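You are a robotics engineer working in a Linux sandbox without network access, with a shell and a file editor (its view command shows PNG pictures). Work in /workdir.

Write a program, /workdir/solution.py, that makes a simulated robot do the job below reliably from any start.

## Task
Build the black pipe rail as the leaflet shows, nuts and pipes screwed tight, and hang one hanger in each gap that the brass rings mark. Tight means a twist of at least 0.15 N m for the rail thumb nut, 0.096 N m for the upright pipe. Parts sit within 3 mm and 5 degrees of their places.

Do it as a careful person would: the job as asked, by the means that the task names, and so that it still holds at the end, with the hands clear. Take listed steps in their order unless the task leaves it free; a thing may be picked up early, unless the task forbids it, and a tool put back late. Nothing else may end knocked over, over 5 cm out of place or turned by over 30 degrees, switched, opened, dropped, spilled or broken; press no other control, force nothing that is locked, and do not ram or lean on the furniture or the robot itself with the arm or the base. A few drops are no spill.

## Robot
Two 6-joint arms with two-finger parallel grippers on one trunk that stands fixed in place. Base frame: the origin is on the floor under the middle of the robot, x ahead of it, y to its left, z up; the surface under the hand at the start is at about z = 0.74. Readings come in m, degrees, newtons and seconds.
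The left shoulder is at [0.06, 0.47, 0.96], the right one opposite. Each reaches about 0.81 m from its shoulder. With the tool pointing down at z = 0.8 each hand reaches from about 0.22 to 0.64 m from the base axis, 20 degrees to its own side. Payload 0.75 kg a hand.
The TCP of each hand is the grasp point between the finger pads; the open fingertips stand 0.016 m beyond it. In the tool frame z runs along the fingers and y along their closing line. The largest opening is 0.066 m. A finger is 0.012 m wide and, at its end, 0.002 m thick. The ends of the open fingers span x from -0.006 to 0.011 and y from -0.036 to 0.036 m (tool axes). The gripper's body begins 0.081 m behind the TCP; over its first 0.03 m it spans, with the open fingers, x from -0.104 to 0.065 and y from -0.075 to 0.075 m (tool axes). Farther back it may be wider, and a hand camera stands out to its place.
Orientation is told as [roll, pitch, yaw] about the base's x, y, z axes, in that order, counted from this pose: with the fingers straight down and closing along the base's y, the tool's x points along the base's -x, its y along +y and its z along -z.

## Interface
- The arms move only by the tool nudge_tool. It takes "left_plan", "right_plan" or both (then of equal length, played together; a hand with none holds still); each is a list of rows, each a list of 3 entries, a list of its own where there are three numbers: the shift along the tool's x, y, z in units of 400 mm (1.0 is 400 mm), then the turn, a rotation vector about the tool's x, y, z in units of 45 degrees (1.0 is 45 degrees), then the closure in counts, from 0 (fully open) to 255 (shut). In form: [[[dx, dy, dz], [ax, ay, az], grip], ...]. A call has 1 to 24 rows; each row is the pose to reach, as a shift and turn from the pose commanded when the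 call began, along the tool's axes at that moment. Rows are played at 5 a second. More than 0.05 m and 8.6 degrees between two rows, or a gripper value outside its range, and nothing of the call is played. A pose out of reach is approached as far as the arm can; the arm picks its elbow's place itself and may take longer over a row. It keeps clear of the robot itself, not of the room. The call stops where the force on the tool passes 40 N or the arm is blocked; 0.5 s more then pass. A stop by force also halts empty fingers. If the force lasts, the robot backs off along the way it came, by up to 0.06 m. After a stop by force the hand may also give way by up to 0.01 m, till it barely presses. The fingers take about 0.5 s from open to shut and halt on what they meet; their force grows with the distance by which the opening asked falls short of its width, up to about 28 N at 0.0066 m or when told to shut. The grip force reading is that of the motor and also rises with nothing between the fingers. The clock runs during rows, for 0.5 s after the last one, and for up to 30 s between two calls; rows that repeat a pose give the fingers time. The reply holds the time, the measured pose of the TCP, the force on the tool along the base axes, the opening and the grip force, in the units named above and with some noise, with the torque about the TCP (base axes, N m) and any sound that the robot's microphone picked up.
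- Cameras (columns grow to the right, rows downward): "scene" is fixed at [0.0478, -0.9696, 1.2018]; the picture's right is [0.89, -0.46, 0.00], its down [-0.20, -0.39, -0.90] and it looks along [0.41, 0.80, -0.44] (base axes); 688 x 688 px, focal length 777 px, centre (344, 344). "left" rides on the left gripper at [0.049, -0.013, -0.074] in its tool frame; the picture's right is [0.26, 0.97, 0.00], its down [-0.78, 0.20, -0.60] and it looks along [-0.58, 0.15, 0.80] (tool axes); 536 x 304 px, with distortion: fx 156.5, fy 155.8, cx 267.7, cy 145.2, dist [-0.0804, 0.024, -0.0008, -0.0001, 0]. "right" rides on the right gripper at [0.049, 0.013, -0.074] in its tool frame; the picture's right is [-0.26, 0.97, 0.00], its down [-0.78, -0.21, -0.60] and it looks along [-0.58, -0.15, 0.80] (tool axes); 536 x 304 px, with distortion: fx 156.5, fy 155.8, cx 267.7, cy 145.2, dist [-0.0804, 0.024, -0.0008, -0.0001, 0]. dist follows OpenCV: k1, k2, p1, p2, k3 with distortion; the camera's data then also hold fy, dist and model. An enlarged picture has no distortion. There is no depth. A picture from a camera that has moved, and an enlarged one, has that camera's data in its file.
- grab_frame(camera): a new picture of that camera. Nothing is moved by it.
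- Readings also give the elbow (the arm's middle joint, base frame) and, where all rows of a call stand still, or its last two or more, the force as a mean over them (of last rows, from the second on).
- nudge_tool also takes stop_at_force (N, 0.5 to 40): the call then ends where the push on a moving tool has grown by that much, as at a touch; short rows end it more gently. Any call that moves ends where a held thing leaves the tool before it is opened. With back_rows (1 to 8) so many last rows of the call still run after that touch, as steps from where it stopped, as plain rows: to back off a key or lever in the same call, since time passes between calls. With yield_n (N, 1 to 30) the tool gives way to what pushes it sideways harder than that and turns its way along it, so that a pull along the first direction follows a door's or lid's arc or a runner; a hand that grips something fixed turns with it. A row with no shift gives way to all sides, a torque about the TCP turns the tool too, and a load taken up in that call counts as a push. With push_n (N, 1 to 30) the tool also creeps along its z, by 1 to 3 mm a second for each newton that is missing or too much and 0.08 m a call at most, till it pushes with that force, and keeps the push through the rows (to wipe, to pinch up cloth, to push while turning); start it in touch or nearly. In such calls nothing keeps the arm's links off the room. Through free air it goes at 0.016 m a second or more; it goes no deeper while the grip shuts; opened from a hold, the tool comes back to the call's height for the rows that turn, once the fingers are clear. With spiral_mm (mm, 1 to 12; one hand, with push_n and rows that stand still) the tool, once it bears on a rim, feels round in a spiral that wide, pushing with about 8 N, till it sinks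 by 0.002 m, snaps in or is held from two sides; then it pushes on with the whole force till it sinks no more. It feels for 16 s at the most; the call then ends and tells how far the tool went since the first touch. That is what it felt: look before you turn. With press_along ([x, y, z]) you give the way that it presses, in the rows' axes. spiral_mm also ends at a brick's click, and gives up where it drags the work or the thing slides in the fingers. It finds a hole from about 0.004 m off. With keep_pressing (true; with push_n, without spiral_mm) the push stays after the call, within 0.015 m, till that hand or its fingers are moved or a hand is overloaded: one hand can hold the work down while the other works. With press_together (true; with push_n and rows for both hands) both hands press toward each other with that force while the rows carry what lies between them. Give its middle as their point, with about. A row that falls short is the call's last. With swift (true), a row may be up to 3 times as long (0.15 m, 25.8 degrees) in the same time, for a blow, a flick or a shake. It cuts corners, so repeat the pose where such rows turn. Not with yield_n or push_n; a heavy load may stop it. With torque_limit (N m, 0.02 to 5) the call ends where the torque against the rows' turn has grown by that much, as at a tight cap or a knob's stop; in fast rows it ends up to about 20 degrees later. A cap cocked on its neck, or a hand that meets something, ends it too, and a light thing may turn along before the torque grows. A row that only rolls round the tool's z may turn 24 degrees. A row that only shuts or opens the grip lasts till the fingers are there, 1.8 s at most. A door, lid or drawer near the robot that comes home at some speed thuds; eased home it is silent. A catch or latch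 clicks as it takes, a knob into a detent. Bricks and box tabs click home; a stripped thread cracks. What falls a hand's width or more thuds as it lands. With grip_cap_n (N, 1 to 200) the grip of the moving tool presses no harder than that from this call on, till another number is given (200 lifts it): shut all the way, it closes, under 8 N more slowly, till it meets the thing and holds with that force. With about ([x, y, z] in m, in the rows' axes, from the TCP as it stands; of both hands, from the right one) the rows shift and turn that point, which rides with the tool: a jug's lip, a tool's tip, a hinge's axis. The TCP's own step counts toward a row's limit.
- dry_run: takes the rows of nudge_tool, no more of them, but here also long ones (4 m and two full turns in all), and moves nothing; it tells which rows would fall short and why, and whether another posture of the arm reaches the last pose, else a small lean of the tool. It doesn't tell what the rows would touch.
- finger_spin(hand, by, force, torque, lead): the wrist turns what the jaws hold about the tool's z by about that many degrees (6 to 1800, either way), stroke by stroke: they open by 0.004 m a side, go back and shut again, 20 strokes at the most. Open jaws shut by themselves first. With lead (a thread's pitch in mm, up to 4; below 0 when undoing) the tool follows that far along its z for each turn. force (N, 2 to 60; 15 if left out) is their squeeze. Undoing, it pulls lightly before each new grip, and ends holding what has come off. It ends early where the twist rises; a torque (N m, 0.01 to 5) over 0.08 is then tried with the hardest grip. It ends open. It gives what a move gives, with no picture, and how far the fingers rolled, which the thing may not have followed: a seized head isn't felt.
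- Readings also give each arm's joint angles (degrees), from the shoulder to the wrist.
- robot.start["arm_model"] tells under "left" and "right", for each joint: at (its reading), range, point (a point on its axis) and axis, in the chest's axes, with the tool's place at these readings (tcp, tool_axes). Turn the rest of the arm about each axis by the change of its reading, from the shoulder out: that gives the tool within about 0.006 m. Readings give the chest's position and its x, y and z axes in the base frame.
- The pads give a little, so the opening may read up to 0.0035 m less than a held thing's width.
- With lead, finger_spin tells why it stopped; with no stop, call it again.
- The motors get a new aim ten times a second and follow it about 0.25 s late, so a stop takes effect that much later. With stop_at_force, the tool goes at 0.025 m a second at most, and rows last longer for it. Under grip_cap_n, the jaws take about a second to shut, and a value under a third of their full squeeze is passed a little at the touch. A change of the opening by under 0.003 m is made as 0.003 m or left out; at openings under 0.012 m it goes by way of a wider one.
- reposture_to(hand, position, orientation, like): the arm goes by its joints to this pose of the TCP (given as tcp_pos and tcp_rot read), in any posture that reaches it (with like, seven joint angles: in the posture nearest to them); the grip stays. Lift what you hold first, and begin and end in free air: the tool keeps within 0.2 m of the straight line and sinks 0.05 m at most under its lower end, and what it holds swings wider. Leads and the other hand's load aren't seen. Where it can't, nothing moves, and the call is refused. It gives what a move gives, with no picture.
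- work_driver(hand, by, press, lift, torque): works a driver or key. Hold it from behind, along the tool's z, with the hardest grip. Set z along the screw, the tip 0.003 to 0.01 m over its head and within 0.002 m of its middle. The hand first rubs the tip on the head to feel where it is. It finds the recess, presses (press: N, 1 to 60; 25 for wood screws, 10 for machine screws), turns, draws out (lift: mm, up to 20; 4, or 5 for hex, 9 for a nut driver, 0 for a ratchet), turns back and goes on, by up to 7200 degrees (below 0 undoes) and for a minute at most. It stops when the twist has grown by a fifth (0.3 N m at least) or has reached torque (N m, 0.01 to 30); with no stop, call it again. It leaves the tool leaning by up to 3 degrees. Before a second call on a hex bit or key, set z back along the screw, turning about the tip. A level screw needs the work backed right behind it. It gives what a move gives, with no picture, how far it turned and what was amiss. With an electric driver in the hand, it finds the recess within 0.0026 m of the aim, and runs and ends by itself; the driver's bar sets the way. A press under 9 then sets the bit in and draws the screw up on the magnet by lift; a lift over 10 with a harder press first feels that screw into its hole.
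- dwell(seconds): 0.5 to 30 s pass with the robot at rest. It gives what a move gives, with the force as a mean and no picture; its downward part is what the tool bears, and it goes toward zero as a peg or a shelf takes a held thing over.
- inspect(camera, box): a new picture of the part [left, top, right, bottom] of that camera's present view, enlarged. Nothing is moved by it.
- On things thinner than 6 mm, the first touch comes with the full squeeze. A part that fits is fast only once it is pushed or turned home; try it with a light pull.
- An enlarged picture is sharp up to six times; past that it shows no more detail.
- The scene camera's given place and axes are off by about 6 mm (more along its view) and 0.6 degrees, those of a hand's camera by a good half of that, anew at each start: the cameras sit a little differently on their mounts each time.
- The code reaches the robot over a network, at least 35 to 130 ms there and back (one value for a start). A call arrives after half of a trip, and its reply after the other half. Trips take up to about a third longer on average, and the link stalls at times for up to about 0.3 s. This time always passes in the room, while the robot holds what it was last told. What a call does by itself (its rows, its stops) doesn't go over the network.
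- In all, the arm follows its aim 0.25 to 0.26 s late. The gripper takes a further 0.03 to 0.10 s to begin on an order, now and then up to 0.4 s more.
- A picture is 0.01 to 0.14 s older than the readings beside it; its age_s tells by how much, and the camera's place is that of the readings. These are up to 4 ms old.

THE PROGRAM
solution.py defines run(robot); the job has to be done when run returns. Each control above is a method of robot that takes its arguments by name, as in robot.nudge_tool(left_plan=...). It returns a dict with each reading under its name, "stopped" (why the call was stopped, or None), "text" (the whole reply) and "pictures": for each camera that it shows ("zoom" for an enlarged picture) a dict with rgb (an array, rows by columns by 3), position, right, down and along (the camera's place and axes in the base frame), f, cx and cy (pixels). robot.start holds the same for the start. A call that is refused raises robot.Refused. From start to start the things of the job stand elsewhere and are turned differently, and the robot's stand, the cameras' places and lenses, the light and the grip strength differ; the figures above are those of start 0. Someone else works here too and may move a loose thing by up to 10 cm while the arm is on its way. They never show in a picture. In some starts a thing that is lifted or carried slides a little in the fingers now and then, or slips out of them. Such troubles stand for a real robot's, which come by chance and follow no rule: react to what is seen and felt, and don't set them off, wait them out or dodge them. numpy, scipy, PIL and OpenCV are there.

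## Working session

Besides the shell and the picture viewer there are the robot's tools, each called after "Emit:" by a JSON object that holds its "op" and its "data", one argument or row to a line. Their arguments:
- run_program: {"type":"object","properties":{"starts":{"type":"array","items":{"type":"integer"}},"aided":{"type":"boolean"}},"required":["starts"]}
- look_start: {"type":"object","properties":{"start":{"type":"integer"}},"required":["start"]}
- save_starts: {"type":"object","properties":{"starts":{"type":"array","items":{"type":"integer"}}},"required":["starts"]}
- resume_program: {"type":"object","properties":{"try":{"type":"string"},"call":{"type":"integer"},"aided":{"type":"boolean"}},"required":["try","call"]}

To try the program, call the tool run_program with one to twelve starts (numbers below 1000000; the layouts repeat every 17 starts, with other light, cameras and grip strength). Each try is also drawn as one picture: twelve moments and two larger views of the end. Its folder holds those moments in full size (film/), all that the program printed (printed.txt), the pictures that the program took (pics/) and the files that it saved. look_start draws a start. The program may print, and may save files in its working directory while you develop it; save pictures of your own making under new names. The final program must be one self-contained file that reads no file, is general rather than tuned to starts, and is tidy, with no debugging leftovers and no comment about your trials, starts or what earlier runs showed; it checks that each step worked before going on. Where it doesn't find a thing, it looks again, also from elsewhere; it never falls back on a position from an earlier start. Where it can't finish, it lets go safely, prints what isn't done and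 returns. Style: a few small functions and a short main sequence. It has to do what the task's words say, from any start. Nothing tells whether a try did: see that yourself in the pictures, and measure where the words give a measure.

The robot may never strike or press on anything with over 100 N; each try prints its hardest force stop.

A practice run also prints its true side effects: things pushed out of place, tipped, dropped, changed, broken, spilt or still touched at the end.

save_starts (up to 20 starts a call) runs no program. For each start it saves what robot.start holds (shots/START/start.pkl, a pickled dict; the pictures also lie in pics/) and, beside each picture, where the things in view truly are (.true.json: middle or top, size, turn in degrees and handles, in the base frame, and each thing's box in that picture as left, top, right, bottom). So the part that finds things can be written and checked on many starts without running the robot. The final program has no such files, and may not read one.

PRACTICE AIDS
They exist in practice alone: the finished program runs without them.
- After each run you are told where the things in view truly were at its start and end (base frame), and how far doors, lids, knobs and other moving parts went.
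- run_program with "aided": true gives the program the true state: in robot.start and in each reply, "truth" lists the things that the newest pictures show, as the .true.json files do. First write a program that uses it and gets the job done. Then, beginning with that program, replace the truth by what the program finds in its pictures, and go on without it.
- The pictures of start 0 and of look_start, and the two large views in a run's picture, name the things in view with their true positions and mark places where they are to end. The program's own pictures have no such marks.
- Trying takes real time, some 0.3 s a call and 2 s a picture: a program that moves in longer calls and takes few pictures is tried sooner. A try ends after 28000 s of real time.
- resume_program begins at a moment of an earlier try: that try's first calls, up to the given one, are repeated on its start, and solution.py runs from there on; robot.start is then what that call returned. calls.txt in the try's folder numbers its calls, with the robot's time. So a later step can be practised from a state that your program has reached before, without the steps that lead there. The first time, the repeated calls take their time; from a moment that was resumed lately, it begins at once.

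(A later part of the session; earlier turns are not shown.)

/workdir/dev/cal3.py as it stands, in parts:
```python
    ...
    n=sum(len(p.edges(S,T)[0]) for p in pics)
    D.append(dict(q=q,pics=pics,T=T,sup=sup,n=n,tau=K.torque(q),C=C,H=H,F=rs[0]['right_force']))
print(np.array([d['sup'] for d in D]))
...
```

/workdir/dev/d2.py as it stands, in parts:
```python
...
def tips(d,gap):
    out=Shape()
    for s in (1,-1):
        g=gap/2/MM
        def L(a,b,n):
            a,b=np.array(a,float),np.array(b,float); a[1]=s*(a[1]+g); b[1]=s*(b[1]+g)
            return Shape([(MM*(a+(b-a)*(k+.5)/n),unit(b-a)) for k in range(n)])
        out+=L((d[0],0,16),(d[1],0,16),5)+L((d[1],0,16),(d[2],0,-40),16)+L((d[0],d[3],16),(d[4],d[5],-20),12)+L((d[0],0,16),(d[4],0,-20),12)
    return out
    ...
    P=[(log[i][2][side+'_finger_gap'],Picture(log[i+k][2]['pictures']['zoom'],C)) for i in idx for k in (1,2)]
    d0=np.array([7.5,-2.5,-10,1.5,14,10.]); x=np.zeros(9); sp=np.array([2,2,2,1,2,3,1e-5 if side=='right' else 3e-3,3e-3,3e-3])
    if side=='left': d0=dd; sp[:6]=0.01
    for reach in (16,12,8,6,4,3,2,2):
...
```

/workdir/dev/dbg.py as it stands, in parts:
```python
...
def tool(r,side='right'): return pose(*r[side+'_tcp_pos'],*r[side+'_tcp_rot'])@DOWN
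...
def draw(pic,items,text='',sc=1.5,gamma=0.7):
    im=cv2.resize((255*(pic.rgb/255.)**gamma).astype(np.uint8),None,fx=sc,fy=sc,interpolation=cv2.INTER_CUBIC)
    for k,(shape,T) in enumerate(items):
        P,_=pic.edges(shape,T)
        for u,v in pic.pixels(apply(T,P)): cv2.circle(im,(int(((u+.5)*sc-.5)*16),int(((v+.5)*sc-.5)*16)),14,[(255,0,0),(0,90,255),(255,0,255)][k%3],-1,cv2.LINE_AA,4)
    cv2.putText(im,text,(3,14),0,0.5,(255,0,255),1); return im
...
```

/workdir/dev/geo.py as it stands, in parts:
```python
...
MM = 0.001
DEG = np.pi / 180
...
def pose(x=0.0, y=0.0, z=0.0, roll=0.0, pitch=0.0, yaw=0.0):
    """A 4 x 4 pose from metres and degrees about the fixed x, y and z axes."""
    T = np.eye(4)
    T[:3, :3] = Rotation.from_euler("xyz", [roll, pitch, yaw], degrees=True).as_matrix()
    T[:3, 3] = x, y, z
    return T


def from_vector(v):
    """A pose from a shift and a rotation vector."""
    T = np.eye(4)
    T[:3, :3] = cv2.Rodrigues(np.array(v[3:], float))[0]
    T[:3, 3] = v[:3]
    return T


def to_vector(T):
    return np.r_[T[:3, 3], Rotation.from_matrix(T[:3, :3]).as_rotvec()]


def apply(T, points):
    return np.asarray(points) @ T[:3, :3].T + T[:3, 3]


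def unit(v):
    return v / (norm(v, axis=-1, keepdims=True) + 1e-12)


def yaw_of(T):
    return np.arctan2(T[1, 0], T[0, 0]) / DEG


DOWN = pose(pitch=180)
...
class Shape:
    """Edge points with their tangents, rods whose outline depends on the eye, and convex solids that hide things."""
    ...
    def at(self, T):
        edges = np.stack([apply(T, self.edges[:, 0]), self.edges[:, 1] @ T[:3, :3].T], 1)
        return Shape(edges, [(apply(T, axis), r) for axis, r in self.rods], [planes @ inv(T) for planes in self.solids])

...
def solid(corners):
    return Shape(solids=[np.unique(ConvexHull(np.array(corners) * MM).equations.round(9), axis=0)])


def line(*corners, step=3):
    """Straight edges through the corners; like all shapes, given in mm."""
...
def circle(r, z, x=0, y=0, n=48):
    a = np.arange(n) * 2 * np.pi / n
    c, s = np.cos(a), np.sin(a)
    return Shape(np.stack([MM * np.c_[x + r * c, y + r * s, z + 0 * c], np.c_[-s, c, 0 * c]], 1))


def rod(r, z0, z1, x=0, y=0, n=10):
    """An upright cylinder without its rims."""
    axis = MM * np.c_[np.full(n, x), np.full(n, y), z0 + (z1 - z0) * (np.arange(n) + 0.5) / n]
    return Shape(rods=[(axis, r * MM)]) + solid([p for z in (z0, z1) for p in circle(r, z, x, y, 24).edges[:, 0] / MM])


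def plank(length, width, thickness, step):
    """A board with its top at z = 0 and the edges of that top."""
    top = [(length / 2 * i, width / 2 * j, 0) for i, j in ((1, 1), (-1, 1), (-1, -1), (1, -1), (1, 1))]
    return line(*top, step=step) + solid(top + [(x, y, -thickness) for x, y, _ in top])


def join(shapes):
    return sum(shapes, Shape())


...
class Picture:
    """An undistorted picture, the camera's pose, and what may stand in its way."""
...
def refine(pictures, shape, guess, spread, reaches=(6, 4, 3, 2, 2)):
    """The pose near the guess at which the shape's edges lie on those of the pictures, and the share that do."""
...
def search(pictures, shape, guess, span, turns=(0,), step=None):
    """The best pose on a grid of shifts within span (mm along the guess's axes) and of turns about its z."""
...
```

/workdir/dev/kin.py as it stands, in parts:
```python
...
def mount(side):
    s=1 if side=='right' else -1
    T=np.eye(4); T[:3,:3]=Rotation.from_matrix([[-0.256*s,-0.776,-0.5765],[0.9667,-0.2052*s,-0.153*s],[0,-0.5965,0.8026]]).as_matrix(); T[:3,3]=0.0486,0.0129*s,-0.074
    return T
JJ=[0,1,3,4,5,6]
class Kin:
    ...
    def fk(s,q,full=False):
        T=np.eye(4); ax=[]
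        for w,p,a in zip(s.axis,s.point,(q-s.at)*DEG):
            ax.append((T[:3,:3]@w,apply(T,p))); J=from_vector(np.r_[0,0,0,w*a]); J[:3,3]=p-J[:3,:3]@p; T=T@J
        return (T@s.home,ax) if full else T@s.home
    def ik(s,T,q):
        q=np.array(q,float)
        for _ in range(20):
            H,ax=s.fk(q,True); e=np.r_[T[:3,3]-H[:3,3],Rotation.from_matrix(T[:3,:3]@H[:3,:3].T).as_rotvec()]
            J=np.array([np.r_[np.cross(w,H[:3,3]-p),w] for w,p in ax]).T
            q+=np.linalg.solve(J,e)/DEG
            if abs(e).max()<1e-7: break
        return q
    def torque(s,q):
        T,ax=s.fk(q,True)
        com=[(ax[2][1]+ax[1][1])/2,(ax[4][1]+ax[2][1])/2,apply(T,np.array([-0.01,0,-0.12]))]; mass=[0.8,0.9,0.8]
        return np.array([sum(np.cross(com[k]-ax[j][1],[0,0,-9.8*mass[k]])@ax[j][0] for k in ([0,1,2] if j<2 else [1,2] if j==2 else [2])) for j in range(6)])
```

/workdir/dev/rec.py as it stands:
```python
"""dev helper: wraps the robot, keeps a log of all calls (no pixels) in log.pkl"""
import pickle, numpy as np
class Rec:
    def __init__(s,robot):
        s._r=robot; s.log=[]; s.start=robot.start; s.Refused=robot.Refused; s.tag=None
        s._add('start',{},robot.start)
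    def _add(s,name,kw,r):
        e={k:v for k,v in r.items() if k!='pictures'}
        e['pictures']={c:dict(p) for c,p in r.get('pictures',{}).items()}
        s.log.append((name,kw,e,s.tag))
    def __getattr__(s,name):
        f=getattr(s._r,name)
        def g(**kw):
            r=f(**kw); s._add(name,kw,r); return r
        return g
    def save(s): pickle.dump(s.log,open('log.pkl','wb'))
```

View /workdir/tmp/a.png

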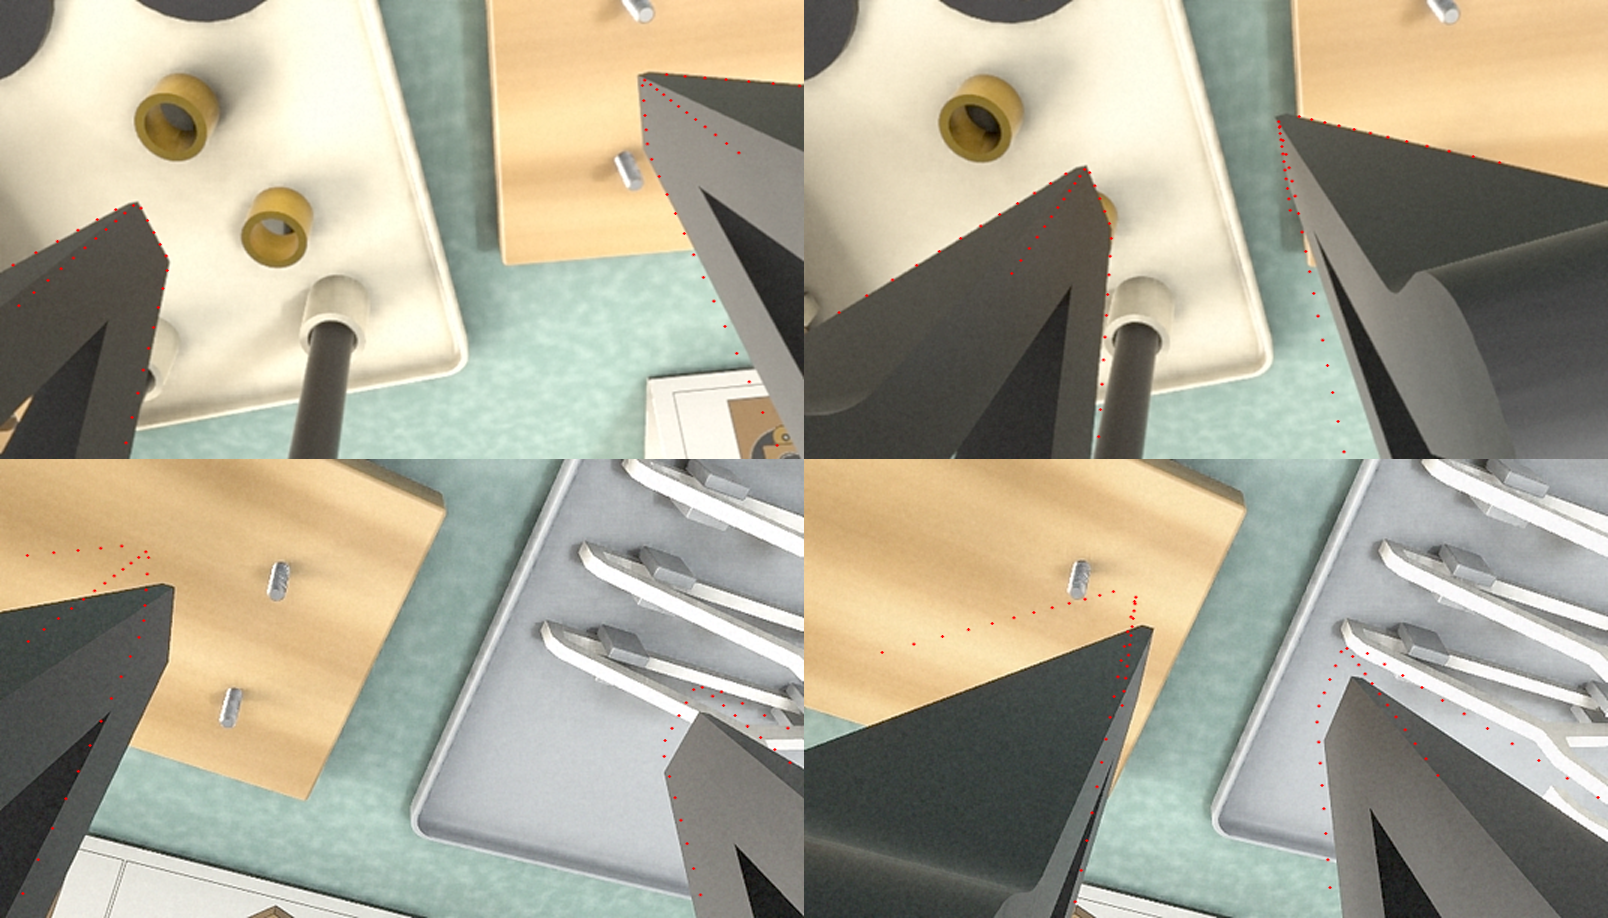

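```bash
cd /workdir/dev; python3 - <<'EOF'
s=open('d2.py').read()
s=s.replace("L((d[1],0,16),(d[2],0,-40),16)","L((d[1],0,16),(d[2],d[6],-40),16)").replace("L((d[0],0,16),(d[4],0,-20),12)","L((d[0],0,16),(d[4],d[7],-20),12)")
s=s.replace("[7.5,-2.5,-10,1.5,14,10.]","[8,-2,-10,1.8,16,17,5,3.]").replace("np.zeros(9)","np.zeros(11)").replace("[2,2,2,1,2,3,1e-5","[2,2,2,1,2,3,3,3,1e-5").replace("x[:6]","x[:8]").replace("x[6:]","x[8:]").replace("sp[:6]=0.01","sp[:8]=1; x[8:]=search([P[1][1]],tips(d0,P[1][0]),pose(),(8,8,8),step=0.5)[:3,3]")
open('d2.py','w').write(s)
EOF
python3 d2.py; cat >> d2.py <<'EOF'
for s,cam in ((0,[0.82,1.7,4.65,-0.07,0.54,0]),(13,[-2.98,-1.5,-1.64,0.18,0.13,0]),(4,[0.34,1.83,-3.7,0.15,-0.11,0])):
    K,B,D=pickle.load(open(f'/workdir/tmp/D{s}.pkl','rb')); C=from_vector(np.array(cam)/U)@mount('right')
    ps=[]
    for d in D[:12]:
        for p in d['pics']: p.camera=C; p.screen=Shape(); ps.append(p)
    S=tips(dd,0.066); T=search(ps[:6],S,pose(),(4,4,4),step=0.5); T,q=refine(ps,S,T,(3,3,3,.3,.3,.3)); print(s,to_vector(T)*U,q)
EOF
python3 d2.py | tail -3
```

```text
right [  8.55  -3.41 -10.17   1.83  15.9   17.62   5.65   3.53] [-0.    0.54 -1.18] 0.49351490624884675
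left [  8.52  -3.45 -10.09   1.7   15.59  17.95   5.18   3.85] [-2.72  4.46 -5.05] 0.33436957549053964
0 [-0.28 -0.04  0.83  0.1   0.19 -0.33] 0.6032863080313751
13 [-0.56  0.09  0.12  0.04  0.21 -0.05] 0.5388503957271439
4 [-0.15  0.35 -0.41  0.18  0.09 -0.26] 0.5856244583952873
```

```bash
cd /workdir/dev; cat > j1.py <<'EOF'
from kin import *
for s in (0,4,13):
    log=pickle.load(open(f'/workdir/runs/004_start{s}/log.pkl','rb')); K=Kin(log[0][2]['arm_model']['right'])
    rows=[]; qp=K.at; dr=[]
    for i,(n,kw,r,tag) in enumerate(log):
        if n=='reposture_to' and kw['hand']=='right':
            q0=np.array(r['right_joint angles'])[JJ]; q=K.ik(tool(r),q0); qc=K.ik(pose(*kw['position'],*kw['orientation'])@DOWN,q0)
            rows.append(np.r_[qc-q,qc-qp,K.torque(q)]); qp=qc; dr.append(norm(tool(r)[:3,3]-tool(log[i+1][2])[:3,3])*1e3)
    R=np.array(rows); print('start',s,'drift in dwell',np.percentile(dr,[50,90,100]))
    for j in range(6):
        m=abs(R[:,6+j])>(2 if j!=3 else 1); A=np.c_[np.sign(R[m,6+j]),R[m,12+j]*(j in(1,2)),np.ones(m.sum()),R[m,6+j]/50]; x=np.linalg.lstsq(A,R[m,j],rcond=None)[0]
        print('  J',j+1,'dead,sag,const,len',x,'res %.3f'%(A@x-R[m,j]).std())
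EOF
python3 j1.py
```

```text
start 0 drift in dwell [0.46 0.85 1.14]
  J 1 dead,sag,const,len [ 0.22  0.   -0.01 -0.19] res 0.112
  J 2 dead,sag,const,len [ 0.52 -0.19  0.28  0.78] res 0.242
  J 3 dead,sag,const,len [ 0.36  0.47 -2.24  0.65] res 0.457
  J 4 dead,sag,const,len [-0.01  0.    0.02  0.84] res 0.121
  J 5 dead,sag,const,len [0.05 0.   0.02 0.34] res 0.324
  J 6 dead,sag,const,len [ 0.38  0.   -0.04  0.03] res 0.168
start 4 drift in dwell [0.39 1.02 2.13]
  J 1 dead,sag,const,len [ 0.23  0.   -0.   -0.2 ] res 0.099
  J 2 dead,sag,const,len [ 0.46 -0.19  0.26  1.14] res 0.297
  J 3 dead,sag,const,len [ 0.18  0.8  -3.42  1.18] res 0.581
  J 4 dead,sag,const,len [-0.    0.    0.01  0.76] res 0.118
  J 5 dead,sag,const,len [0.02 0.   0.12 0.64] res 0.641
  J 6 dead,sag,const,len [0.36 0.   0.03 0.06] res 0.155
start 13 drift in dwell [0.48 1.13 2.21]
  J 1 dead,sag,const,len [ 0.2   0.   -0.01 -0.2 ] res 0.125
  J 2 dead,sag,const,len [-0.32 -0.24  0.55  4.02] res 1.096
  J 3 dead,sag,const,len [ -0.81   3.77 -14.01   4.26] res 2.162
  J 4 dead,sag,const,len [0.15 0.   0.01 0.42] res 0.211
  J 5 dead,sag,const,len [-0.33  0.    0.19  1.85] res 1.372
  J 6 dead,sag,const,len [0.32 0.   0.03 0.05] res 0.243
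```

```bash
cd /workdir; cat > solution.py <<'EOF'
import sys; sys.path.insert(0,'/workdir/dev')
from kin import *
from rec import Rec
def run(robot):
    robot=Rec(robot); K=Kin(robot.start['arm_model']['right'])
    T=pose(0.42,-0.15,0.88)@DOWN
    r=robot.reposture_to(hand='right',position=list(T[:3,3]),orientation=[0,0,0])
    q0=K.ik(T,np.array(r['right_joint angles'])[JJ]); st={'T':T}; out=[]
    def play(qs,tag):
        Ts=[K.fk(q0+q) for q in qs]; rows=[]
        for T in Ts:
            v=to_vector(inv(st['T'])@T); rows.append([list(v[:3]/0.4),list(v[3:]/DEG/45),0])
        r=robot.nudge_tool(right_plan=rows); st['T']=Ts[-1]
        out.append((tag,np.array(qs[-1]),K.ik(tool(r),q0)-q0,r['right_force'],r['time']))
    o=np.ones(6)
    play([0*o],'zero')
    for a in np.r_[np.arange(0.1,1.6,0.1),np.arange(1.5,-1.6,-0.1),np.arange(-1.5,0.05,0.1)]: play([a*o],'ramp')
    rng=np.random.default_rng(0)
    for n in (1,2,4):
      for sg in (1,-1):
        for k in range(4):
            t=rng.uniform(-1,1,6); play([t-sg*2.0]*2,'pre'); play([t-sg*2.0*(1-(i+1)/n) for i in range(n)],('app',n,sg)); play([t]*3,('hold',n,sg))
    dead=np.array([0.25,0.5,0.5,0.3,0.3,0.4])
    for name,amps in (('d1',[2*0.85**i*(-1)**i for i in range(12)]),('d2',[2*0.75**(i//2)*(-1)**(i//2) for i in range(14)]),('d3',[4*0.8**i*(-1)**i for i in range(10)])):
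        for k in range(6):
            t=rng.uniform(-1,1,6); play([t+a*dead for a in amps]+[t],name)
    pickle.dump(out,open('out.pkl','wb'))
EOF
```

```text
(no output)
```

Emit:
{"op": "run_program", "data": {
  "starts": [13]
}}

```text
start 13: the program crashed; ended at 59 s after 74 calls; force stops 0; side effects: none; picture: runs/006_start13/film.png
truly, at the start (base frame, m): oak base middle [0.406, -0.104, 0.761], turned -83.0 degrees; pipe flange middle [0.339, -0.354, 0.752], turned -90.0 degrees; brass collar middle [0.448, -0.352, 0.754], turned 39.0 degrees; pipe flange middle [0.338, -0.446, 0.752], turned -90.0 degrees; brass collar middle [0.413, -0.424, 0.754], turned 111.0 degrees; oak brace middle [0.386, -0.518, 0.763], turned 0.0 degrees; top rail middle [0.38, 0.319, 0.765], turned -2.0 degrees; small hanger middle [0.251, 0.206, 0.796], turned -2.0 degrees; small hanger middle [0.284, 0.204, 0.796], turned -2.0 degrees; small hanger middle [0.318, 0.203, 0.796], turned -2.0 degrees; small hanger middle [0.352, 0.202, 0.796], turned -2.0 degrees; small hanger middle [0.386, 0.201, 0.796], turned -2.0 degrees; small hanger middle [0.42, 0.2, 0.796], turned -2.0 degrees; rail thumb nut middle [0.262, -0.334, 0.754], turned -90.0 degrees; rail thumb nut middle [0.256, -0.288, 0.75], turned -163.0 degrees; upright pipe middle [0.502, -0.355, 0.819], turned -90.0 degrees
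truly, at the end (base frame, m): oak base middle [0.406, -0.104, 0.761], turned -83.0 degrees; pipe flange middle [0.339, -0.354, 0.752], turned -90.0 degrees; brass collar middle [0.448, -0.352, 0.754], turned 39.0 degrees; pipe flange middle [0.338, -0.446, 0.752], turned -90.0 degrees; brass collar middle [0.413, -0.424, 0.754], turned 111.0 degrees; oak brace middle [0.386, -0.518, 0.763], turned 0.0 degrees; top rail middle [0.38, 0.319, 0.765], turned -2.0 degrees; small hanger middle [0.251, 0.206, 0.796], turned -2.0 degrees; small hanger middle [0.284, 0.204, 0.796], turned -2.0 degrees; small hanger middle [0.318, 0.203, 0.796], turned -2.0 degrees; small hanger middle [0.352, 0.202, 0.796], turned -2.0 degrees; small hanger middle [0.386, 0.201, 0.796], turned -2.0 degrees; small hanger middle [0.42, 0.2, 0.796], turned -2.0 degrees; rail thumb nut middle [0.262, -0.334, 0.754], turned -90.0 degrees; rail thumb nut middle [0.256, -0.288, 0.75], turned -163.0 degrees; upright pipe middle [0.502, -0.355, 0.819], turned -90.0 degrees
Traceback (most recent call last):
  File "solution.py", line 22, in run
    t=rng.uniform(-1,1,6); play([t-sg*2.0]*2,'pre'); play([t-sg*2.0*(1-(i+1)/n) for i in range(n)],('app',n,sg)); play([t]*3,('hold',n,sg))
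                           ~~~~^^^^^^^^^^^^^^^^^^^^
  File "solution.py", line 13, in play
    r=robot.nudge_tool(right_plan=rows); st['T']=Ts[-1]
  File "/workdir/dev/rec.py", line 14, in g
    r=f(**kw); s._add(name,kw,r); return r
Refused: row 1 steps farther than a row can; nothing moved
```

```bash
cd /workdir/dev; cat > j2.py <<'EOF'
from kin import *
import glob,sys
out=pickle.load(open(sorted(glob.glob('/workdir/runs/*/out.pkl'))[-1],'rb'))
for t,c,q,F,tm in [o for o in out if o[0] in('zero','ramp')][::2]: print('%.1f'%c[0],q)
G={}
for t,c,q,F,tm in out: G.setdefault(t,[]).append(c-q)
for t,v in G.items(): print(t,np.mean(v,0),np.std(v,0))
EOF
python3 j2.py
```

```text
Traceback (most recent call last):
  File "/workdir/dev/j2.py", line 3, in <module>
    out=pickle.load(open(sorted(glob.glob('/workdir/runs/*/out.pkl'))[-1],'rb'))
                         ~~~~~~~~~~~~~~~~~~~~~~~~~~~~~~~~~~~~~~~~~~~~^^^^
IndexError: list index out of range
```

```bash
cd /workdir; python3 - <<'EOF'
s=open('solution.py').read()
s=s.replace("play([t-sg*2.0]*2,'pre'); play([t-sg*2.0*(1-(i+1)/n)","play([0*t,t-sg*0.6,t-sg*1.5,t-sg*1.5],'pre'); play([t-sg*1.5*(1-(i+1)/n)").replace("rng.uniform(-1,1,6)","rng.uniform(-.4,.4,6)").replace("4*0.8**i","2.8*0.8**i")
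s=s.replace("r=robot.nudge_tool(right_plan=rows);","r=robot.nudge_tool(right_plan=rows); pickle.dump(out,open('out.pkl','wb'));")
open('solution.py','w').write(s)
EOF
```

```text
(no output)
```

Emit:
{"op": "run_program", "data": {
  "starts": [13]
}}

```text
start 13: the program ran to its end; ended at 193 s after 154 calls; force stops 0; side effects: none; picture: runs/007_start13/film.png
truly, at the start (base frame, m): oak base middle [0.406, -0.104, 0.761], turned -83.0 degrees; pipe flange middle [0.339, -0.354, 0.752], turned -90.0 degrees; brass collar middle [0.448, -0.352, 0.754], turned 39.0 degrees; pipe flange middle [0.338, -0.446, 0.752], turned -90.0 degrees; brass collar middle [0.413, -0.424, 0.754], turned 111.0 degrees; oak brace middle [0.386, -0.518, 0.763], turned 0.0 degrees; top rail middle [0.38, 0.319, 0.765], turned -2.0 degrees; small hanger middle [0.251, 0.206, 0.796], turned -2.0 degrees; small hanger middle [0.284, 0.204, 0.796], turned -2.0 degrees; small hanger middle [0.318, 0.203, 0.796], turned -2.0 degrees; small hanger middle [0.352, 0.202, 0.796], turned -2.0 degrees; small hanger middle [0.386, 0.201, 0.796], turned -2.0 degrees; small hanger middle [0.42, 0.2, 0.796], turned -2.0 degrees; rail thumb nut middle [0.262, -0.334, 0.754], turned -90.0 degrees; rail thumb nut middle [0.256, -0.288, 0.75], turned -163.0 degrees; upright pipe middle [0.502, -0.355, 0.819], turned -90.0 degrees
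truly, at the end (base frame, m): oak base middle [0.406, -0.104, 0.761], turned -83.0 degrees; pipe flange middle [0.339, -0.354, 0.752], turned -90.0 degrees; brass collar middle [0.448, -0.352, 0.754], turned 39.0 degrees; pipe flange middle [0.338, -0.446, 0.752], turned -90.0 degrees; brass collar middle [0.413, -0.424, 0.754], turned 111.0 degrees; oak brace middle [0.386, -0.518, 0.763], turned 0.0 degrees; top rail middle [0.38, 0.319, 0.765], turned -2.0 degrees; small hanger middle [0.251, 0.206, 0.796], turned -2.0 degrees; small hanger middle [0.284, 0.204, 0.796], turned -2.0 degrees; small hanger middle [0.318, 0.203, 0.796], turned -2.0 degrees; small hanger middle [0.352, 0.202, 0.796], turned -2.0 degrees; small hanger middle [0.386, 0.201, 0.796], turned -2.0 degrees; small hanger middle [0.42, 0.2, 0.796], turned -2.0 degrees; rail thumb nut middle [0.262, -0.334, 0.754], turned -90.0 degrees; rail thumb nut middle [0.256, -0.288, 0.75], turned -163.0 degrees; upright pipe middle [0.502, -0.355, 0.819], turned -90.0 degrees
```

```bash
cd /workdir/dev; python3 j2.py
```

```text
0.0 [-0.21  0.43  1.    0.06 -0.01 -0.14]
0.2 [ 0.05  0.57  1.07  0.05 -0.08  0.02]
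0.4 [0.26 0.74 1.09 0.26 0.23 0.24]
0.6 [0.36 1.18 0.96 0.39 0.51 0.28]
0.8 [0.53 1.33 1.01 0.69 0.73 0.63]
1.0 [0.7  1.4  1.33 0.98 0.77 0.67]
1.2 [0.9  1.67 1.5  1.11 1.2  0.8 ]
1.4 [1.11 1.79 1.88 1.36 1.18 1.2 ]
1.5 [1.28 2.04 1.75 1.36 1.35 1.25]
1.3 [1.3  1.93 1.91 1.44 1.22 1.24]
1.1 [1.3  1.98 1.75 1.13 1.18 1.26]
0.9 [1.2  1.99 1.58 1.07 0.85 1.21]
0.7 [0.88 1.98 1.24 0.91 0.91 1.07]
0.5 [0.64 2.   1.07 0.73 0.79 0.59]
0.3 [0.59 1.96 0.87 0.38 0.23 0.61]
0.1 [ 0.4   1.91  0.83  0.01 -0.05  0.57]
-0.1 [0.13 1.89 0.54 0.08 0.2  0.36]
-0.3 [-0.09  1.69  0.5  -0.13 -0.35 -0.26]
-0.5 [-0.17  1.4   0.1  -0.45 -0.61 -0.2 ]
-0.7 [-0.4   1.39 -0.02 -0.68 -0.42 -0.44]
-0.9 [-0.69  1.1  -0.13 -0.71 -0.66 -0.62]
-1.1 [-0.92  0.74 -0.28 -0.99 -1.38 -1.04]
-1.3 [-1.08  0.77 -0.59 -1.14 -1.11 -1.25]
-1.5 [-1.24  0.43 -0.8  -1.35 -1.59 -1.24]
-1.4 [-1.25  0.38 -0.79 -1.36 -1.4  -1.25]
-1.2 [-1.25  0.37 -0.83 -1.24 -1.06 -1.29]
-1.0 [-1.21  0.31 -0.72 -1.16 -1.17 -1.28]
-0.8 [-1.    0.33 -0.53 -1.11 -1.02 -1.19]
-0.6 [-0.95  0.28 -0.31 -0.38 -0.85 -1.11]
-0.4 [-0.56  0.31  0.14 -0.59 -0.78 -0.64]
-0.2 [-0.46  0.36  0.47 -0.16 -0.7  -0.7 ]
0.0 [-0.22  0.34  0.5   0.03 -0.2  -0.34]
zero [ 0.21 -0.43 -1.   -0.06  0.01  0.14] [0. 0. 0. 0. 0. 0.]
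ramp [-0.   -1.19 -0.54 -0.03  0.06  0.04] [0.24 0.64 0.19 0.14 0.19 0.3 ]
pre [ 0.   -1.19 -0.61  0.    0.06 -0.03] [0.17 0.7  0.41 0.13 0.2  0.3 ]
('app', 1, 1) [ 0.1  -0.41 -0.14  0.24  0.16  0.35] [0.06 0.03 0.06 0.09 0.06 0.11]
('hold', 1, 1) [ 0.06 -0.4  -0.3   0.19  0.18  0.33] [0.07 0.04 0.05 0.16 0.04 0.15]
('app', 1, -1) [-0.02 -1.95 -0.9  -0.25 -0.19 -0.28] [0.06 0.14 0.23 0.04 0.1  0.04]
('hold', 1, -1) [-0.01 -1.94 -0.79 -0.25 -0.21 -0.25] [0.07 0.13 0.25 0.06 0.12 0.08]
('app', 2, 1) [ 0.26 -0.49 -0.11  0.01  0.18  0.43] [0.05 0.05 0.15 0.04 0.19 0.13]
('hold', 2, 1) [ 0.23 -0.5  -0.16  0.05  0.18  0.38] [0.06 0.04 0.18 0.05 0.22 0.12]
('app', 2, -1) [-0.12 -1.89 -1.   -0.2  -0.06 -0.17] [0.03 0.06 0.14 0.13 0.14 0.12]
('hold', 2, -1) [-0.13 -1.81 -0.93 -0.06  0.01 -0.14] [0.02 0.11 0.2  0.07 0.22 0.08]
('app', 4, 1) [ 0.25 -0.49 -0.22  0.1   0.21  0.28] [0.09 0.03 0.09 0.15 0.2  0.14]
('hold', 4, 1) [ 0.22 -0.47 -0.31  0.08  0.23  0.23] [0.09 0.05 0.04 0.11 0.11 0.14]
('app', 4, -1) [-0.23 -2.04 -0.89 -0.17 -0.17 -0.32] [0.03 0.1  0.13 0.12 0.11 0.14]
('hold', 4, -1) [-0.21 -2.03 -0.71 -0.12 -0.2  -0.28] [0.02 0.08 0.08 0.04 0.1  0.14]
d1 [-0.07 -1.34 -0.58  0.03  0.07 -0.05] [0.07 0.25 0.11 0.08 0.2  0.08]
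d2 [-0.01 -1.35 -0.46 -0.01 -0.16  0.06] [0.04 0.07 0.15 0.11 0.11 0.11]
d3 [-0.07 -1.2  -0.58 -0.01  0.05 -0.08] [0.06 0.14 0.1  0.04 0.12 0.09]
```

```bash
cd /workdir
cd dev; cat > parts.py <<'EOF'
from geo import *

# ---------------------------------------------------------------- the parts, each with its origin under its middle

TABLE = 0.74
BOARD = 0.02
POST = 0.125
STUD = 0.028


def finger(side, gap):
    """One finger in the tool frame: the edges near its tip and its bulk."""
    def out(points):
        return [(x, side * (y + gap / 2 / MM), z) for x, y, z in points]
    blade = [(9.5, -0.3, 17), (-4.5, -0.3, 17), (9.5, 3, 17), (-4.5, 3, 17), (20, 4, -36), (20, 26, -36),
             (-14, 5, -58), (-14, 34, -58)]
    root = [(x, y, z) for x, z in ((20, -36), (29, -48), (29, -58), (24, -80), (-14, -80), (-14, -58)) for y in (4, 35)]
    edges = line(*out([(8.3, 0, 16), (-3.6, 0, 16), (-10.3, 5.4, -40)])) + line(*out([(8.3, 1.8, 16), (15.6, 17.8, -20)]))
    return edges, solid(out(blade)) + solid(out(root))


def stud(x, y):
    return rod(3, 0, 20, x, y, n=8) + circle(2, 22.2, x, y, n=12)


PLANK = plank(339.4, 139.4, 20, step=6)
BASE = PLANK + join(stud(x, y) for x in (-125, 125) for y in (-28, 28))
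FLANGE = (circle(37.9, 0) + circle(37.9, 5) + rod(37.9, 0, 5, n=2) + rod(13.9, 5, 17, n=4) + circle(13.9, 17, n=32)
          + circle(10.1, 17, n=32) + circle(3.6, 5, 0, 28, n=20) + circle(3.6, 5, 0, -28, n=20))
NUT = circle(11.8, 21) + circle(3.45, 21, n=24) + rod(12, 10, 21, n=5) + circle(12, 10, n=32) + rod(7.9, 0, 10, n=4)
COLLAR = circle(13, 20) + circle(9.4, 20) + rod(13, 0, 20) + circle(13, 0, n=32)
EOF
cat > arm.py <<'EOF'
from parts import *

# ---------------------------------------------------------------- an arm

JOINTS = [0, 1, 3, 4, 5, 6]
PLAY = np.array([0.2, 0.72, 0.3, 0.13, 0.17, 0.28])    # degrees that a joint's aim leads it by, for its friction
SAG = np.array([0, 0.19, 0.16, 0, 0, 0])               # degrees a joint gives for each N m of the arm's weight
ERROR_SPREAD = np.r_[[3, 1, 1, 4, 3, 4], [4 * MM] * 3, [0.35 * DEG] * 3]


class Trouble(Exception):
    """A step did not work."""


def camera_pose(shot):
    T = pose(*shot["position"])
    T[:3, :3] = Rotation.from_matrix(np.array([shot["right"], shot["down"], shot["along"]]).T).as_matrix()
    return T


class Arm:
    """An arm with its camera. Poses are true ones: the joints' and the camera mount's errors are taken out."""

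    def __init__(self, robot, side):
        self.robot, self.side = robot, side
        model, chest = robot.start["arm_model"][side], np.array(robot.start["chest position"])
        self.axes = unit(np.array(model["axis"])[JOINTS])
        self.pivots = np.array(model["point"])[JOINTS] + chest
        self.limits = np.array(model["range"])[JOINTS]
        self.rest = np.array(model["at"])[JOINTS]
        self.rest_tool = pose(*(model["tcp"] + chest))
        self.rest_tool[:3, :3] = Rotation.from_matrix(np.array(model["tool_axes"]).T).as_matrix()
        self.lens = robot.start["pictures"][side]
        self.mount = inv(self.rest_tool) @ camera_pose(self.lens)
        self.mount[:3, 3] = 0.0486, np.copysign(0.0129, self.mount[1, 3]), -0.074
        self.lens_offset = self.lens["position"] - (self.rest_tool @ self.mount)[:3, 3]
        self.errors = np.zeros(12)
        self.angles, self.slack, self.closure = self.rest.copy(), np.zeros(6), 0
        self.note(robot.start)

    # kinematics

    def chain(self, angles):
        """The tool's pose, and the joints' axes and pivots."""
        T, axes, pivots = np.eye(4), [], []
        for axis, pivot, turn in zip(self.axes, self.pivots, (angles - self.rest) * DEG):
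            axes.append(T[:3, :3] @ axis)
            pivots.append(apply(T, pivot))
            joint = from_vector(np.r_[0, 0, 0, axis * turn])
            joint[:3, 3] = pivot - joint[:3, :3] @ pivot
            T = T @ joint
        return T @ self.rest_tool, np.array(axes), np.array(pivots)

    def solve(self, goal, angles):
        """The joint angles near the given ones that bring the tool to the goal, or None."""
        for _ in range(40):
            T, axes, pivots = self.chain(angles)
            miss = np.r_[goal[:3, 3] - T[:3, 3], to_vector(goal @ inv(T))[3:]]
            if abs(miss).max() < 1e-6:
                return angles
            step = np.linalg.lstsq(np.c_[np.cross(axes, T[:3, 3] - pivots), axes].T, miss, rcond=None)[0] / DEG
            angles = np.clip(angles + step * min(1, 25 / abs(step).max()), *self.limits.T)
        return None

    def angles_for(self, goal, near=None):
        """The readings at which the tool truly is at the goal, or None."""
        angles = self.solve(goal, (self.angles if near is None else near) + self.errors[:6])
        return None if angles is None else angles - self.errors[:6]

    def sag(self, angles):
        T, axes, pivots = self.chain(angles)
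        weights = [((pivots[1] + pivots[2]) / 2, 7.8), ((pivots[2] + pivots[4]) / 2, 8.8), (apply(T, [0, 0, -0.12]), 7.8)]
        moments = [sum(np.cross(p - pivots[j], [0, 0, -w]) @ axes[j] for p, w in weights[j - 1:]) for j in (1, 2)]
        return SAG * np.r_[0, moments, 0, 0, 0]

    @property
    def tool(self):
        return self.chain(self.angles + self.errors[:6])[0]

    def camera(self, angles, errors):
        return self.chain(angles + errors[:6])[0] @ from_vector(errors[6:]) @ self.mount

    # readings

    def note(self, reply):
        self.reply, self.gap = reply, reply[self.side + "_finger_gap"]
        read = pose(*reply[self.side + "_tcp_pos"], *reply[self.side + "_tcp_rot"]) @ DOWN
        self.note_pose(read, np.array(reply[self.side + "_joint angles"])[JOINTS])

    def note_pose(self, read, rough):
        fine = self.solve(read, rough)
        angles = rough if fine is None or abs(fine - rough).max() > 1 else fine
        self.slack = np.clip(self.slack - (angles - self.angles), -PLAY, PLAY)
        self.angles = angles

    def look(self, points=None, margin=10 * MM):
        """A picture of these points and a margin round them, or of the whole view."""
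        box = [0, 0, *self.lens["rgb"].shape[1::-1]]
        if points is not None:
            local = apply(inv(self.camera(self.angles, self.errors)), np.reshape(points, (-1, 3)))
            local[:, 2] = np.maximum(local[:, 2], 0.4 * norm(local, axis=1))
            uv = cv2.projectPoints(local, np.zeros(3), np.zeros(3), np.diag([1.0, 1, 1]), np.array(self.lens["dist"]))[0]
            uv = uv[:, 0] * self.lens["f"] + [self.lens["cx"], self.lens["cy"]]
            half = np.maximum(np.ptp(uv, axis=0) / 2 + margin * self.lens["f"] / local[:, 2].min(), 26)
            half = np.minimum(half, np.array(box[2:]) / 2)
            middle = np.clip((uv.min(0) + uv.max(0)) / 2, half, box[2:] - half)
            box = [int(v) for v in np.r_[middle - half, middle + half]]
        shot = self.robot.inspect(camera=self.side, box=box)["pictures"]["zoom"]
        self.note_pose(pose(*-self.lens_offset) @ camera_pose(shot) @ inv(self.mount), self.angles)
        screen = join(finger(side, self.gap)[1] for side in (1, -1)).at(self.tool)
        picture = Picture(shot, self.camera(self.angles, self.errors), screen)
        picture.angles = self.angles
        return picture

    # motion

    def play(self, aims, **options):
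        """Sends rows: the joints' aims, without the sag."""
        start = self.angles + self.slack
        origin = inv(self.chain(start - self.sag(start))[0])
        steps = [to_vector(origin @ self.chain(aim - self.sag(aim))[0]) for aim in aims]
        rows = [[list(step[:3] / 0.4), list(step[3:] / DEG / 45), self.closure] for step in steps]
        reply = self.robot.nudge_tool(**{self.side + "_plan": rows}, **options)
        self.slack = aims[-1] - self.angles
        self.note(reply)
        return reply["stopped"]

    def follow(self, path, **options):
        """Moves through the joint angles of the path; each joint's aim leads it by its play."""
        for first in range(0, len(path), 24):
            aims, here, slack = [], self.angles, self.slack
            for angles in path[first:first + 24]:
                slack = np.clip(slack + 2 * PLAY * (angles - here) / 0.15, -PLAY, PLAY)
                aims.append(angles + slack)
                here = angles
            stopped = self.play(aims, **options)
            if stopped:
                return stopped
        return None

    def path_to(self, goal, step=30 * MM):
        """Joint angles along the straight line to the goal."""
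        here, angles, path = self.tool, self.angles, []
        shift, turn = goal[:3, 3] - here[:3, 3], to_vector(inv(here) @ goal)[3:]
        n = int(max(norm(shift) / step, norm(turn) / DEG / min(6.5, step / MM / 2))) + 1
        for k in range(1, n + 1):
            angles = self.angles_for(pose(*shift * k / n) @ here @ from_vector(np.r_[0, 0, 0, turn * k / n]), angles)
            if angles is None:
                raise Trouble(f"the {self.side} hand does not reach {goal[:3, 3].round(3)}")
            path.append(angles)
        return path

    def move(self, goal, step=30 * MM, **options):
        return self.follow(self.path_to(goal, step), **options)

    def miss(self, goal):
        """How far the tool is off the goal: across and up in mm, and turned in degrees."""
        shift = (goal[:3, 3] - self.tool[:3, 3]) / MM
        return np.array([norm(shift[:2]), abs(shift[2]), norm(to_vector(inv(self.tool) @ goal)[3:]) / DEG])

    def settle(self, goal, within=(0.6, 1.5, 0.6), tries=10):
        """Corrects the tool's pose until it is that near to the goal."""
        for _ in range(tries):
            if (self.miss(goal) < within).all():
                return True
            self.move(goal, 10 * MM)
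        return False

    def grip(self, gap, **options):
        """Opens or shuts the fingers to this gap."""
        self.closure = int(np.clip(255 * (1 - gap / 0.0648), 0, 255))
        self.play([self.angles + self.slack] * 2, **options)
        return self.gap
EOF
cat > exp.py <<'EOF'
"""dev helpers for aided experiments"""
from arm import *
from dbg import draw, sheet, U, pickle
from rec import Rec
import traceback
ERR={0:[-0.1,-0.01,0.15,0.04,0.39,-0.93,0.82,1.7,4.65,-0.07,0.54,0],4:[-0.43,0.41,-0.22,-0.3,1.4,-0.29,0.34,1.83,-3.7,0.15,-0.11,0],13:[1.74,0.49,-0.43,-4.36,0.04,3.27,-2.98,-1.5,-1.64,0.18,0.13,0]}
def start_no():
    import os; return int(os.getcwd().split('start')[-1].split('_')[0])
def known(a):
    e=np.array(ERR[start_no()],float); e[6:]/=U; a.errors=e
def truth(r,n): return [pose(*t['centre'][:2],t['foot_top_z'][0],yaw=t['yaw']) for t in r['truth'] if t['name']==n]
def wrap(f):
    def run(robot):
        robot=Rec(robot)
        try: f(robot)
        except Exception: traceback.print_exc()
        robot.save()
    return run
def shot(pic,items,name):
    cv2.imwrite(f'dbg_{name}.png',draw(pic,items,name,sc=1)[...,::-1])
def find(a,shape,guess,span=8,turns=(0,),spread=(5,5,3,.5,.5,3),name=None,pts=None):
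    p=a.look(apply(guess,shape.edges[:,0]) if pts is None else pts,span*MM)
    T=search([p],shape,guess,(span,span,0),turns); T,s=refine([p],shape,T,spread)
    print('find',name,to_vector(inv(guess)@T)*U,'%.2f'%s)
    if name: shot(p,[(shape,T)],name)
    return T
def upright(T): return pose(*T[:3,3],yaw=yaw_of(T))
def say(a,t=''): print(t,a.tool[:3,3]*1e3,'F',a.reply[a.side+'_force'],'M',a.reply[a.side+'_moment'],'gap',a.gap,a.reply[a.side+'_finger_force'],a.reply['stopped'],[l for l in a.reply['text'].split('\n') if not l.startswith(('left','right','chest','time'))])
def scene(robot,P,size):
    z=robot.start['pictures']['scene']; d=P-z['position']; Z=d@z['along']; x,y=z['cx']+z['f']*(d@z['right'])/Z,z['cy']+z['f']*(d@z['down'])/Z; h=z['f']*size/2/Z
    robot.inspect(camera='scene',box=[int(max(x-h,0)),int(max(y-h,0)),int(min(x+h,688)),int(min(y+h,688))])
EOF
cd ..; cat > solution.py <<'EOF'
import sys; sys.path.insert(0,'/workdir/dev')
from exp import *
@wrap
def run(robot):
    a=Arm(robot,'right'); known(a)
    robot.reposture_to(hand='left',position=[0.3,0.3,1.05],orientation=[0,0,0])
    B=truth(robot.start,'oak base')[0]@pose(z=BOARD)
    if apply(B,[POST,0,0])[1]>B[1,3]: B=B@pose(yaw=180)
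    G=pose(POST,0,0.012+0.016,yaw=180)@DOWN@pose(-0.0025)
    a.move(B@pose(z=0.15)@G); print(a.miss(B@pose(z=0.15)@G)); a.move(B@pose(z=0.03)@G); print(a.miss(B@pose(z=0.03)@G))
    B=upright(find(a,BASE,B,name='b0',pts=apply(B,[(0.17,0.07,0),(0.08,-0.07,0)])))
    rng=np.random.default_rng(0)
    for k in range(8):
        T=B@pose(*rng.uniform(-.003,.003,2),0.02+rng.uniform(0,0.01))@G; out=[]
        for i in range(7): a.move(T,10*MM); out.append(a.miss(T))
        print('settle',np.array(out).T.round(1).tolist())
    a.settle(B@pose(z=0.014)@G); print(a.miss(B@pose(z=0.014)@G))
    a.move(B@pose(z=-0.004)@G,5*MM); print(a.miss(B@pose(z=-0.004)@G)); say(a)
    a.grip(0); say(a,'grip'); scene(robot,a.tool[:3,3],0.12)
    G=inv(B)@a.tool
    B2=pose(0.40,-0.14,0.76,yaw=yaw_of(B)+60)
    for k in (0.25,0.5,0.75,1):
        Bk=pose(*(B[:3,3]*(1-k)+B2[:3,3]*k),yaw=yaw_of(B)+60*k)
        a.move(Bk@G,8*MM); say(a,'drag'); print(a.miss(Bk@G))
    scene(robot,a.tool[:3,3],0.3)
    a.grip(0.066); a.move(pose(z=0.1)@a.tool); print(B2[:3,3],yaw_of(B2))
EOF
```

```text
(no output)
```

Emit:
{"op": "run_program", "data": {
  "starts": [4],
  "aided": true
}}

```text
start 4: the program ran to its end; ended at 70 s after 75 calls; force stops 0; side effects: none; picture: runs/008_start4/film.png
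truly, at the start (base frame, m): oak base middle [0.476, -0.099, 0.761], turned -98.0 degrees; pipe flange middle [0.372, -0.35, 0.752], turned -90.0 degrees; brass collar middle [0.489, -0.36, 0.754], turned 63.0 degrees; pipe flange middle [0.372, -0.442, 0.752], turned -90.0 degrees; brass collar middle [0.437, -0.38, 0.754], turned -10.0 degrees; oak brace middle [0.42, -0.514, 0.763], turned 0.0 degrees; top rail middle [0.43, 0.327, 0.765], turned -2.0 degrees; small hanger middle [0.301, 0.214, 0.796], turned -2.0 degrees; small hanger middle [0.335, 0.213, 0.796], turned -2.0 degrees; small hanger middle [0.369, 0.212, 0.796], turned -2.0 degrees; small hanger middle [0.403, 0.21, 0.796], turned -2.0 degrees; small hanger middle [0.437, 0.209, 0.796], turned -2.0 degrees; small hanger middle [0.471, 0.208, 0.796], turned -2.0 degrees; rail thumb nut middle [0.295, -0.331, 0.754], turned -90.0 degrees; rail thumb nut middle [0.295, -0.374, 0.754], turned -90.0 degrees; upright pipe middle [0.535, -0.35, 0.819], turned -90.0 degrees
truly, at the end (base frame, m): oak base middle [0.481, -0.087, 0.761], turned -95.0 degrees; pipe flange middle [0.372, -0.35, 0.752], turned -90.0 degrees; brass collar middle [0.489, -0.36, 0.754], turned 63.0 degrees; pipe flange middle [0.372, -0.442, 0.752], turned -90.0 degrees; brass collar middle [0.437, -0.38, 0.754], turned -10.0 degrees; oak brace middle [0.42, -0.514, 0.763], turned 0.0 degrees; top rail middle [0.43, 0.327, 0.765], turned -2.0 degrees; small hanger middle [0.301, 0.214, 0.796], turned -2.0 degrees; small hanger middle [0.335, 0.213, 0.796], turned -2.0 degrees; small hanger middle [0.369, 0.212, 0.796], turned -2.0 degrees; small hanger middle [0.403, 0.21, 0.796], turned -2.0 degrees; small hanger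 middle [0.437, 0.209, 0.796], turned -2.0 degrees; small hanger middle [0.471, 0.208, 0.796], turned -2.0 degrees; rail thumb nut middle [0.295, -0.331, 0.754], turned -90.0 degrees; rail thumb nut middle [0.295, -0.374, 0.754], turned -90.0 degrees; upright pipe middle [0.535, -0.35, 0.819], turned -90.0 degrees
[2.43 1.68 0.4 ]
[4.5  2.17 0.64]
find b0 [ 3.72 -1.04 -0.46 -0.35 -0.07 -0.25] 0.90
settle [[0.3, 1.7, 3.3, 2.0, 2.4, 1.7, 1.6], [0.9, 2.9, 2.9, 1.3, 2.3, 1.5, 0.3], [0.4, 0.2, 0.6, 0.5, 0.7, 0.2, 0.3]]
settle [[1.0, 3.3, 0.9, 0.4, 0.7, 0.4, 2.2], [0.3, 1.2, 0.9, 0.7, 0.2, 0.1, 0.1], [0.4, 0.7, 0.2, 0.1, 0.2, 0.2, 0.4]]
settle [[1.4, 1.5, 2.3, 2.2, 0.6, 1.3, 1.7], [0.5, 2.2, 2.6, 1.4, 0.8, 1.2, 1.2], [0.4, 0.1, 0.4, 0.5, 0.4, 0.2, 0.4]]
settle [[2.4, 2.0, 0.9, 1.0, 1.1, 1.0, 0.7], [1.8, 0.7, 0.8, 0.7, 0.4, 0.2, 0.3], [0.2, 0.7, 0.3, 0.3, 0.4, 0.5, 0.3]]
settle [[1.6, 1.1, 0.7, 1.4, 0.2, 0.2, 1.5], [1.4, 0.5, 0.2, 1.4, 1.3, 1.2, 1.4], [0.5, 0.4, 0.5, 0.6, 0.2, 0.1, 0.3]]
settle [[2.9, 1.0, 1.3, 2.5, 0.5, 1.4, 0.7], [0.1, 0.5, 0.3, 0.1, 0.4, 1.2, 1.1], [0.3, 0.5, 0.2, 0.6, 0.4, 0.5, 0.2]]
settle [[1.2, 0.8, 1.0, 2.8, 0.4, 2.4, 0.6], [0.4, 0.2, 1.7, 1.6, 0.0, 0.4, 0.4], [0.1, 0.1, 0.1, 0.5, 0.3, 0.4, 0.2]]
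settle [[0.7, 0.7, 2.1, 1.2, 0.7, 0.4, 0.2], [1.0, 0.0, 1.5, 0.9, 0.2, 0.2, 0.2], [0.3, 0.2, 0.5, 0.4, 0.3, 0.2, 0.1]]
[0.31 0.31 0.16]
[0.83 1.25 0.18]
 [ 457.55 -223.27  784.79] F [1.3, 0.2, 2.8] M [0.0, 0.1, -0.1] gap 0.066 0.1 None []
grip [ 457.46 -223.27  784.48] F [0.9, 0.6, 4.6] M [0.02, 0.18, -0.13] gap 0.0611 32.9 None []
drag [ 463.06 -226.27  782.71] F [-10.2, -2.5, 2.3] M [0.03, -0.34, 0.08] gap 0.0584 32.2 None []
[10.11  1.88  1.37]
drag [ 480.76 -238.48  784.91] F [1.2, 0.8, 1.0] M [-0.03, 0.15, -0.02] gap 0.0033 33.1 stopped in row 3 (right hand): the held thing left the tool; the commanded pose is now the measured one ['stopped in row 3 (right hand): the held thing left the tool; the commanded pose is now the measured one']
[4.66 0.2  6.  ]
drag [ 490.39 -233.8   784.89] F [-11.1, -7.7, 1.7] M [0.07, -0.11, -0.09] gap 0.0033 33.2 None []
[5.98 0.06 1.4 ]
drag [ 499.69 -220.64  784.87] F [-10.4, -10.1, 0.3] M [-0.05, -0.12, -0.12] gap 0.0033 32.7 None []
[6.63 0.07 0.17]
[ 0.4  -0.14  0.76] -38.24495500521499
```

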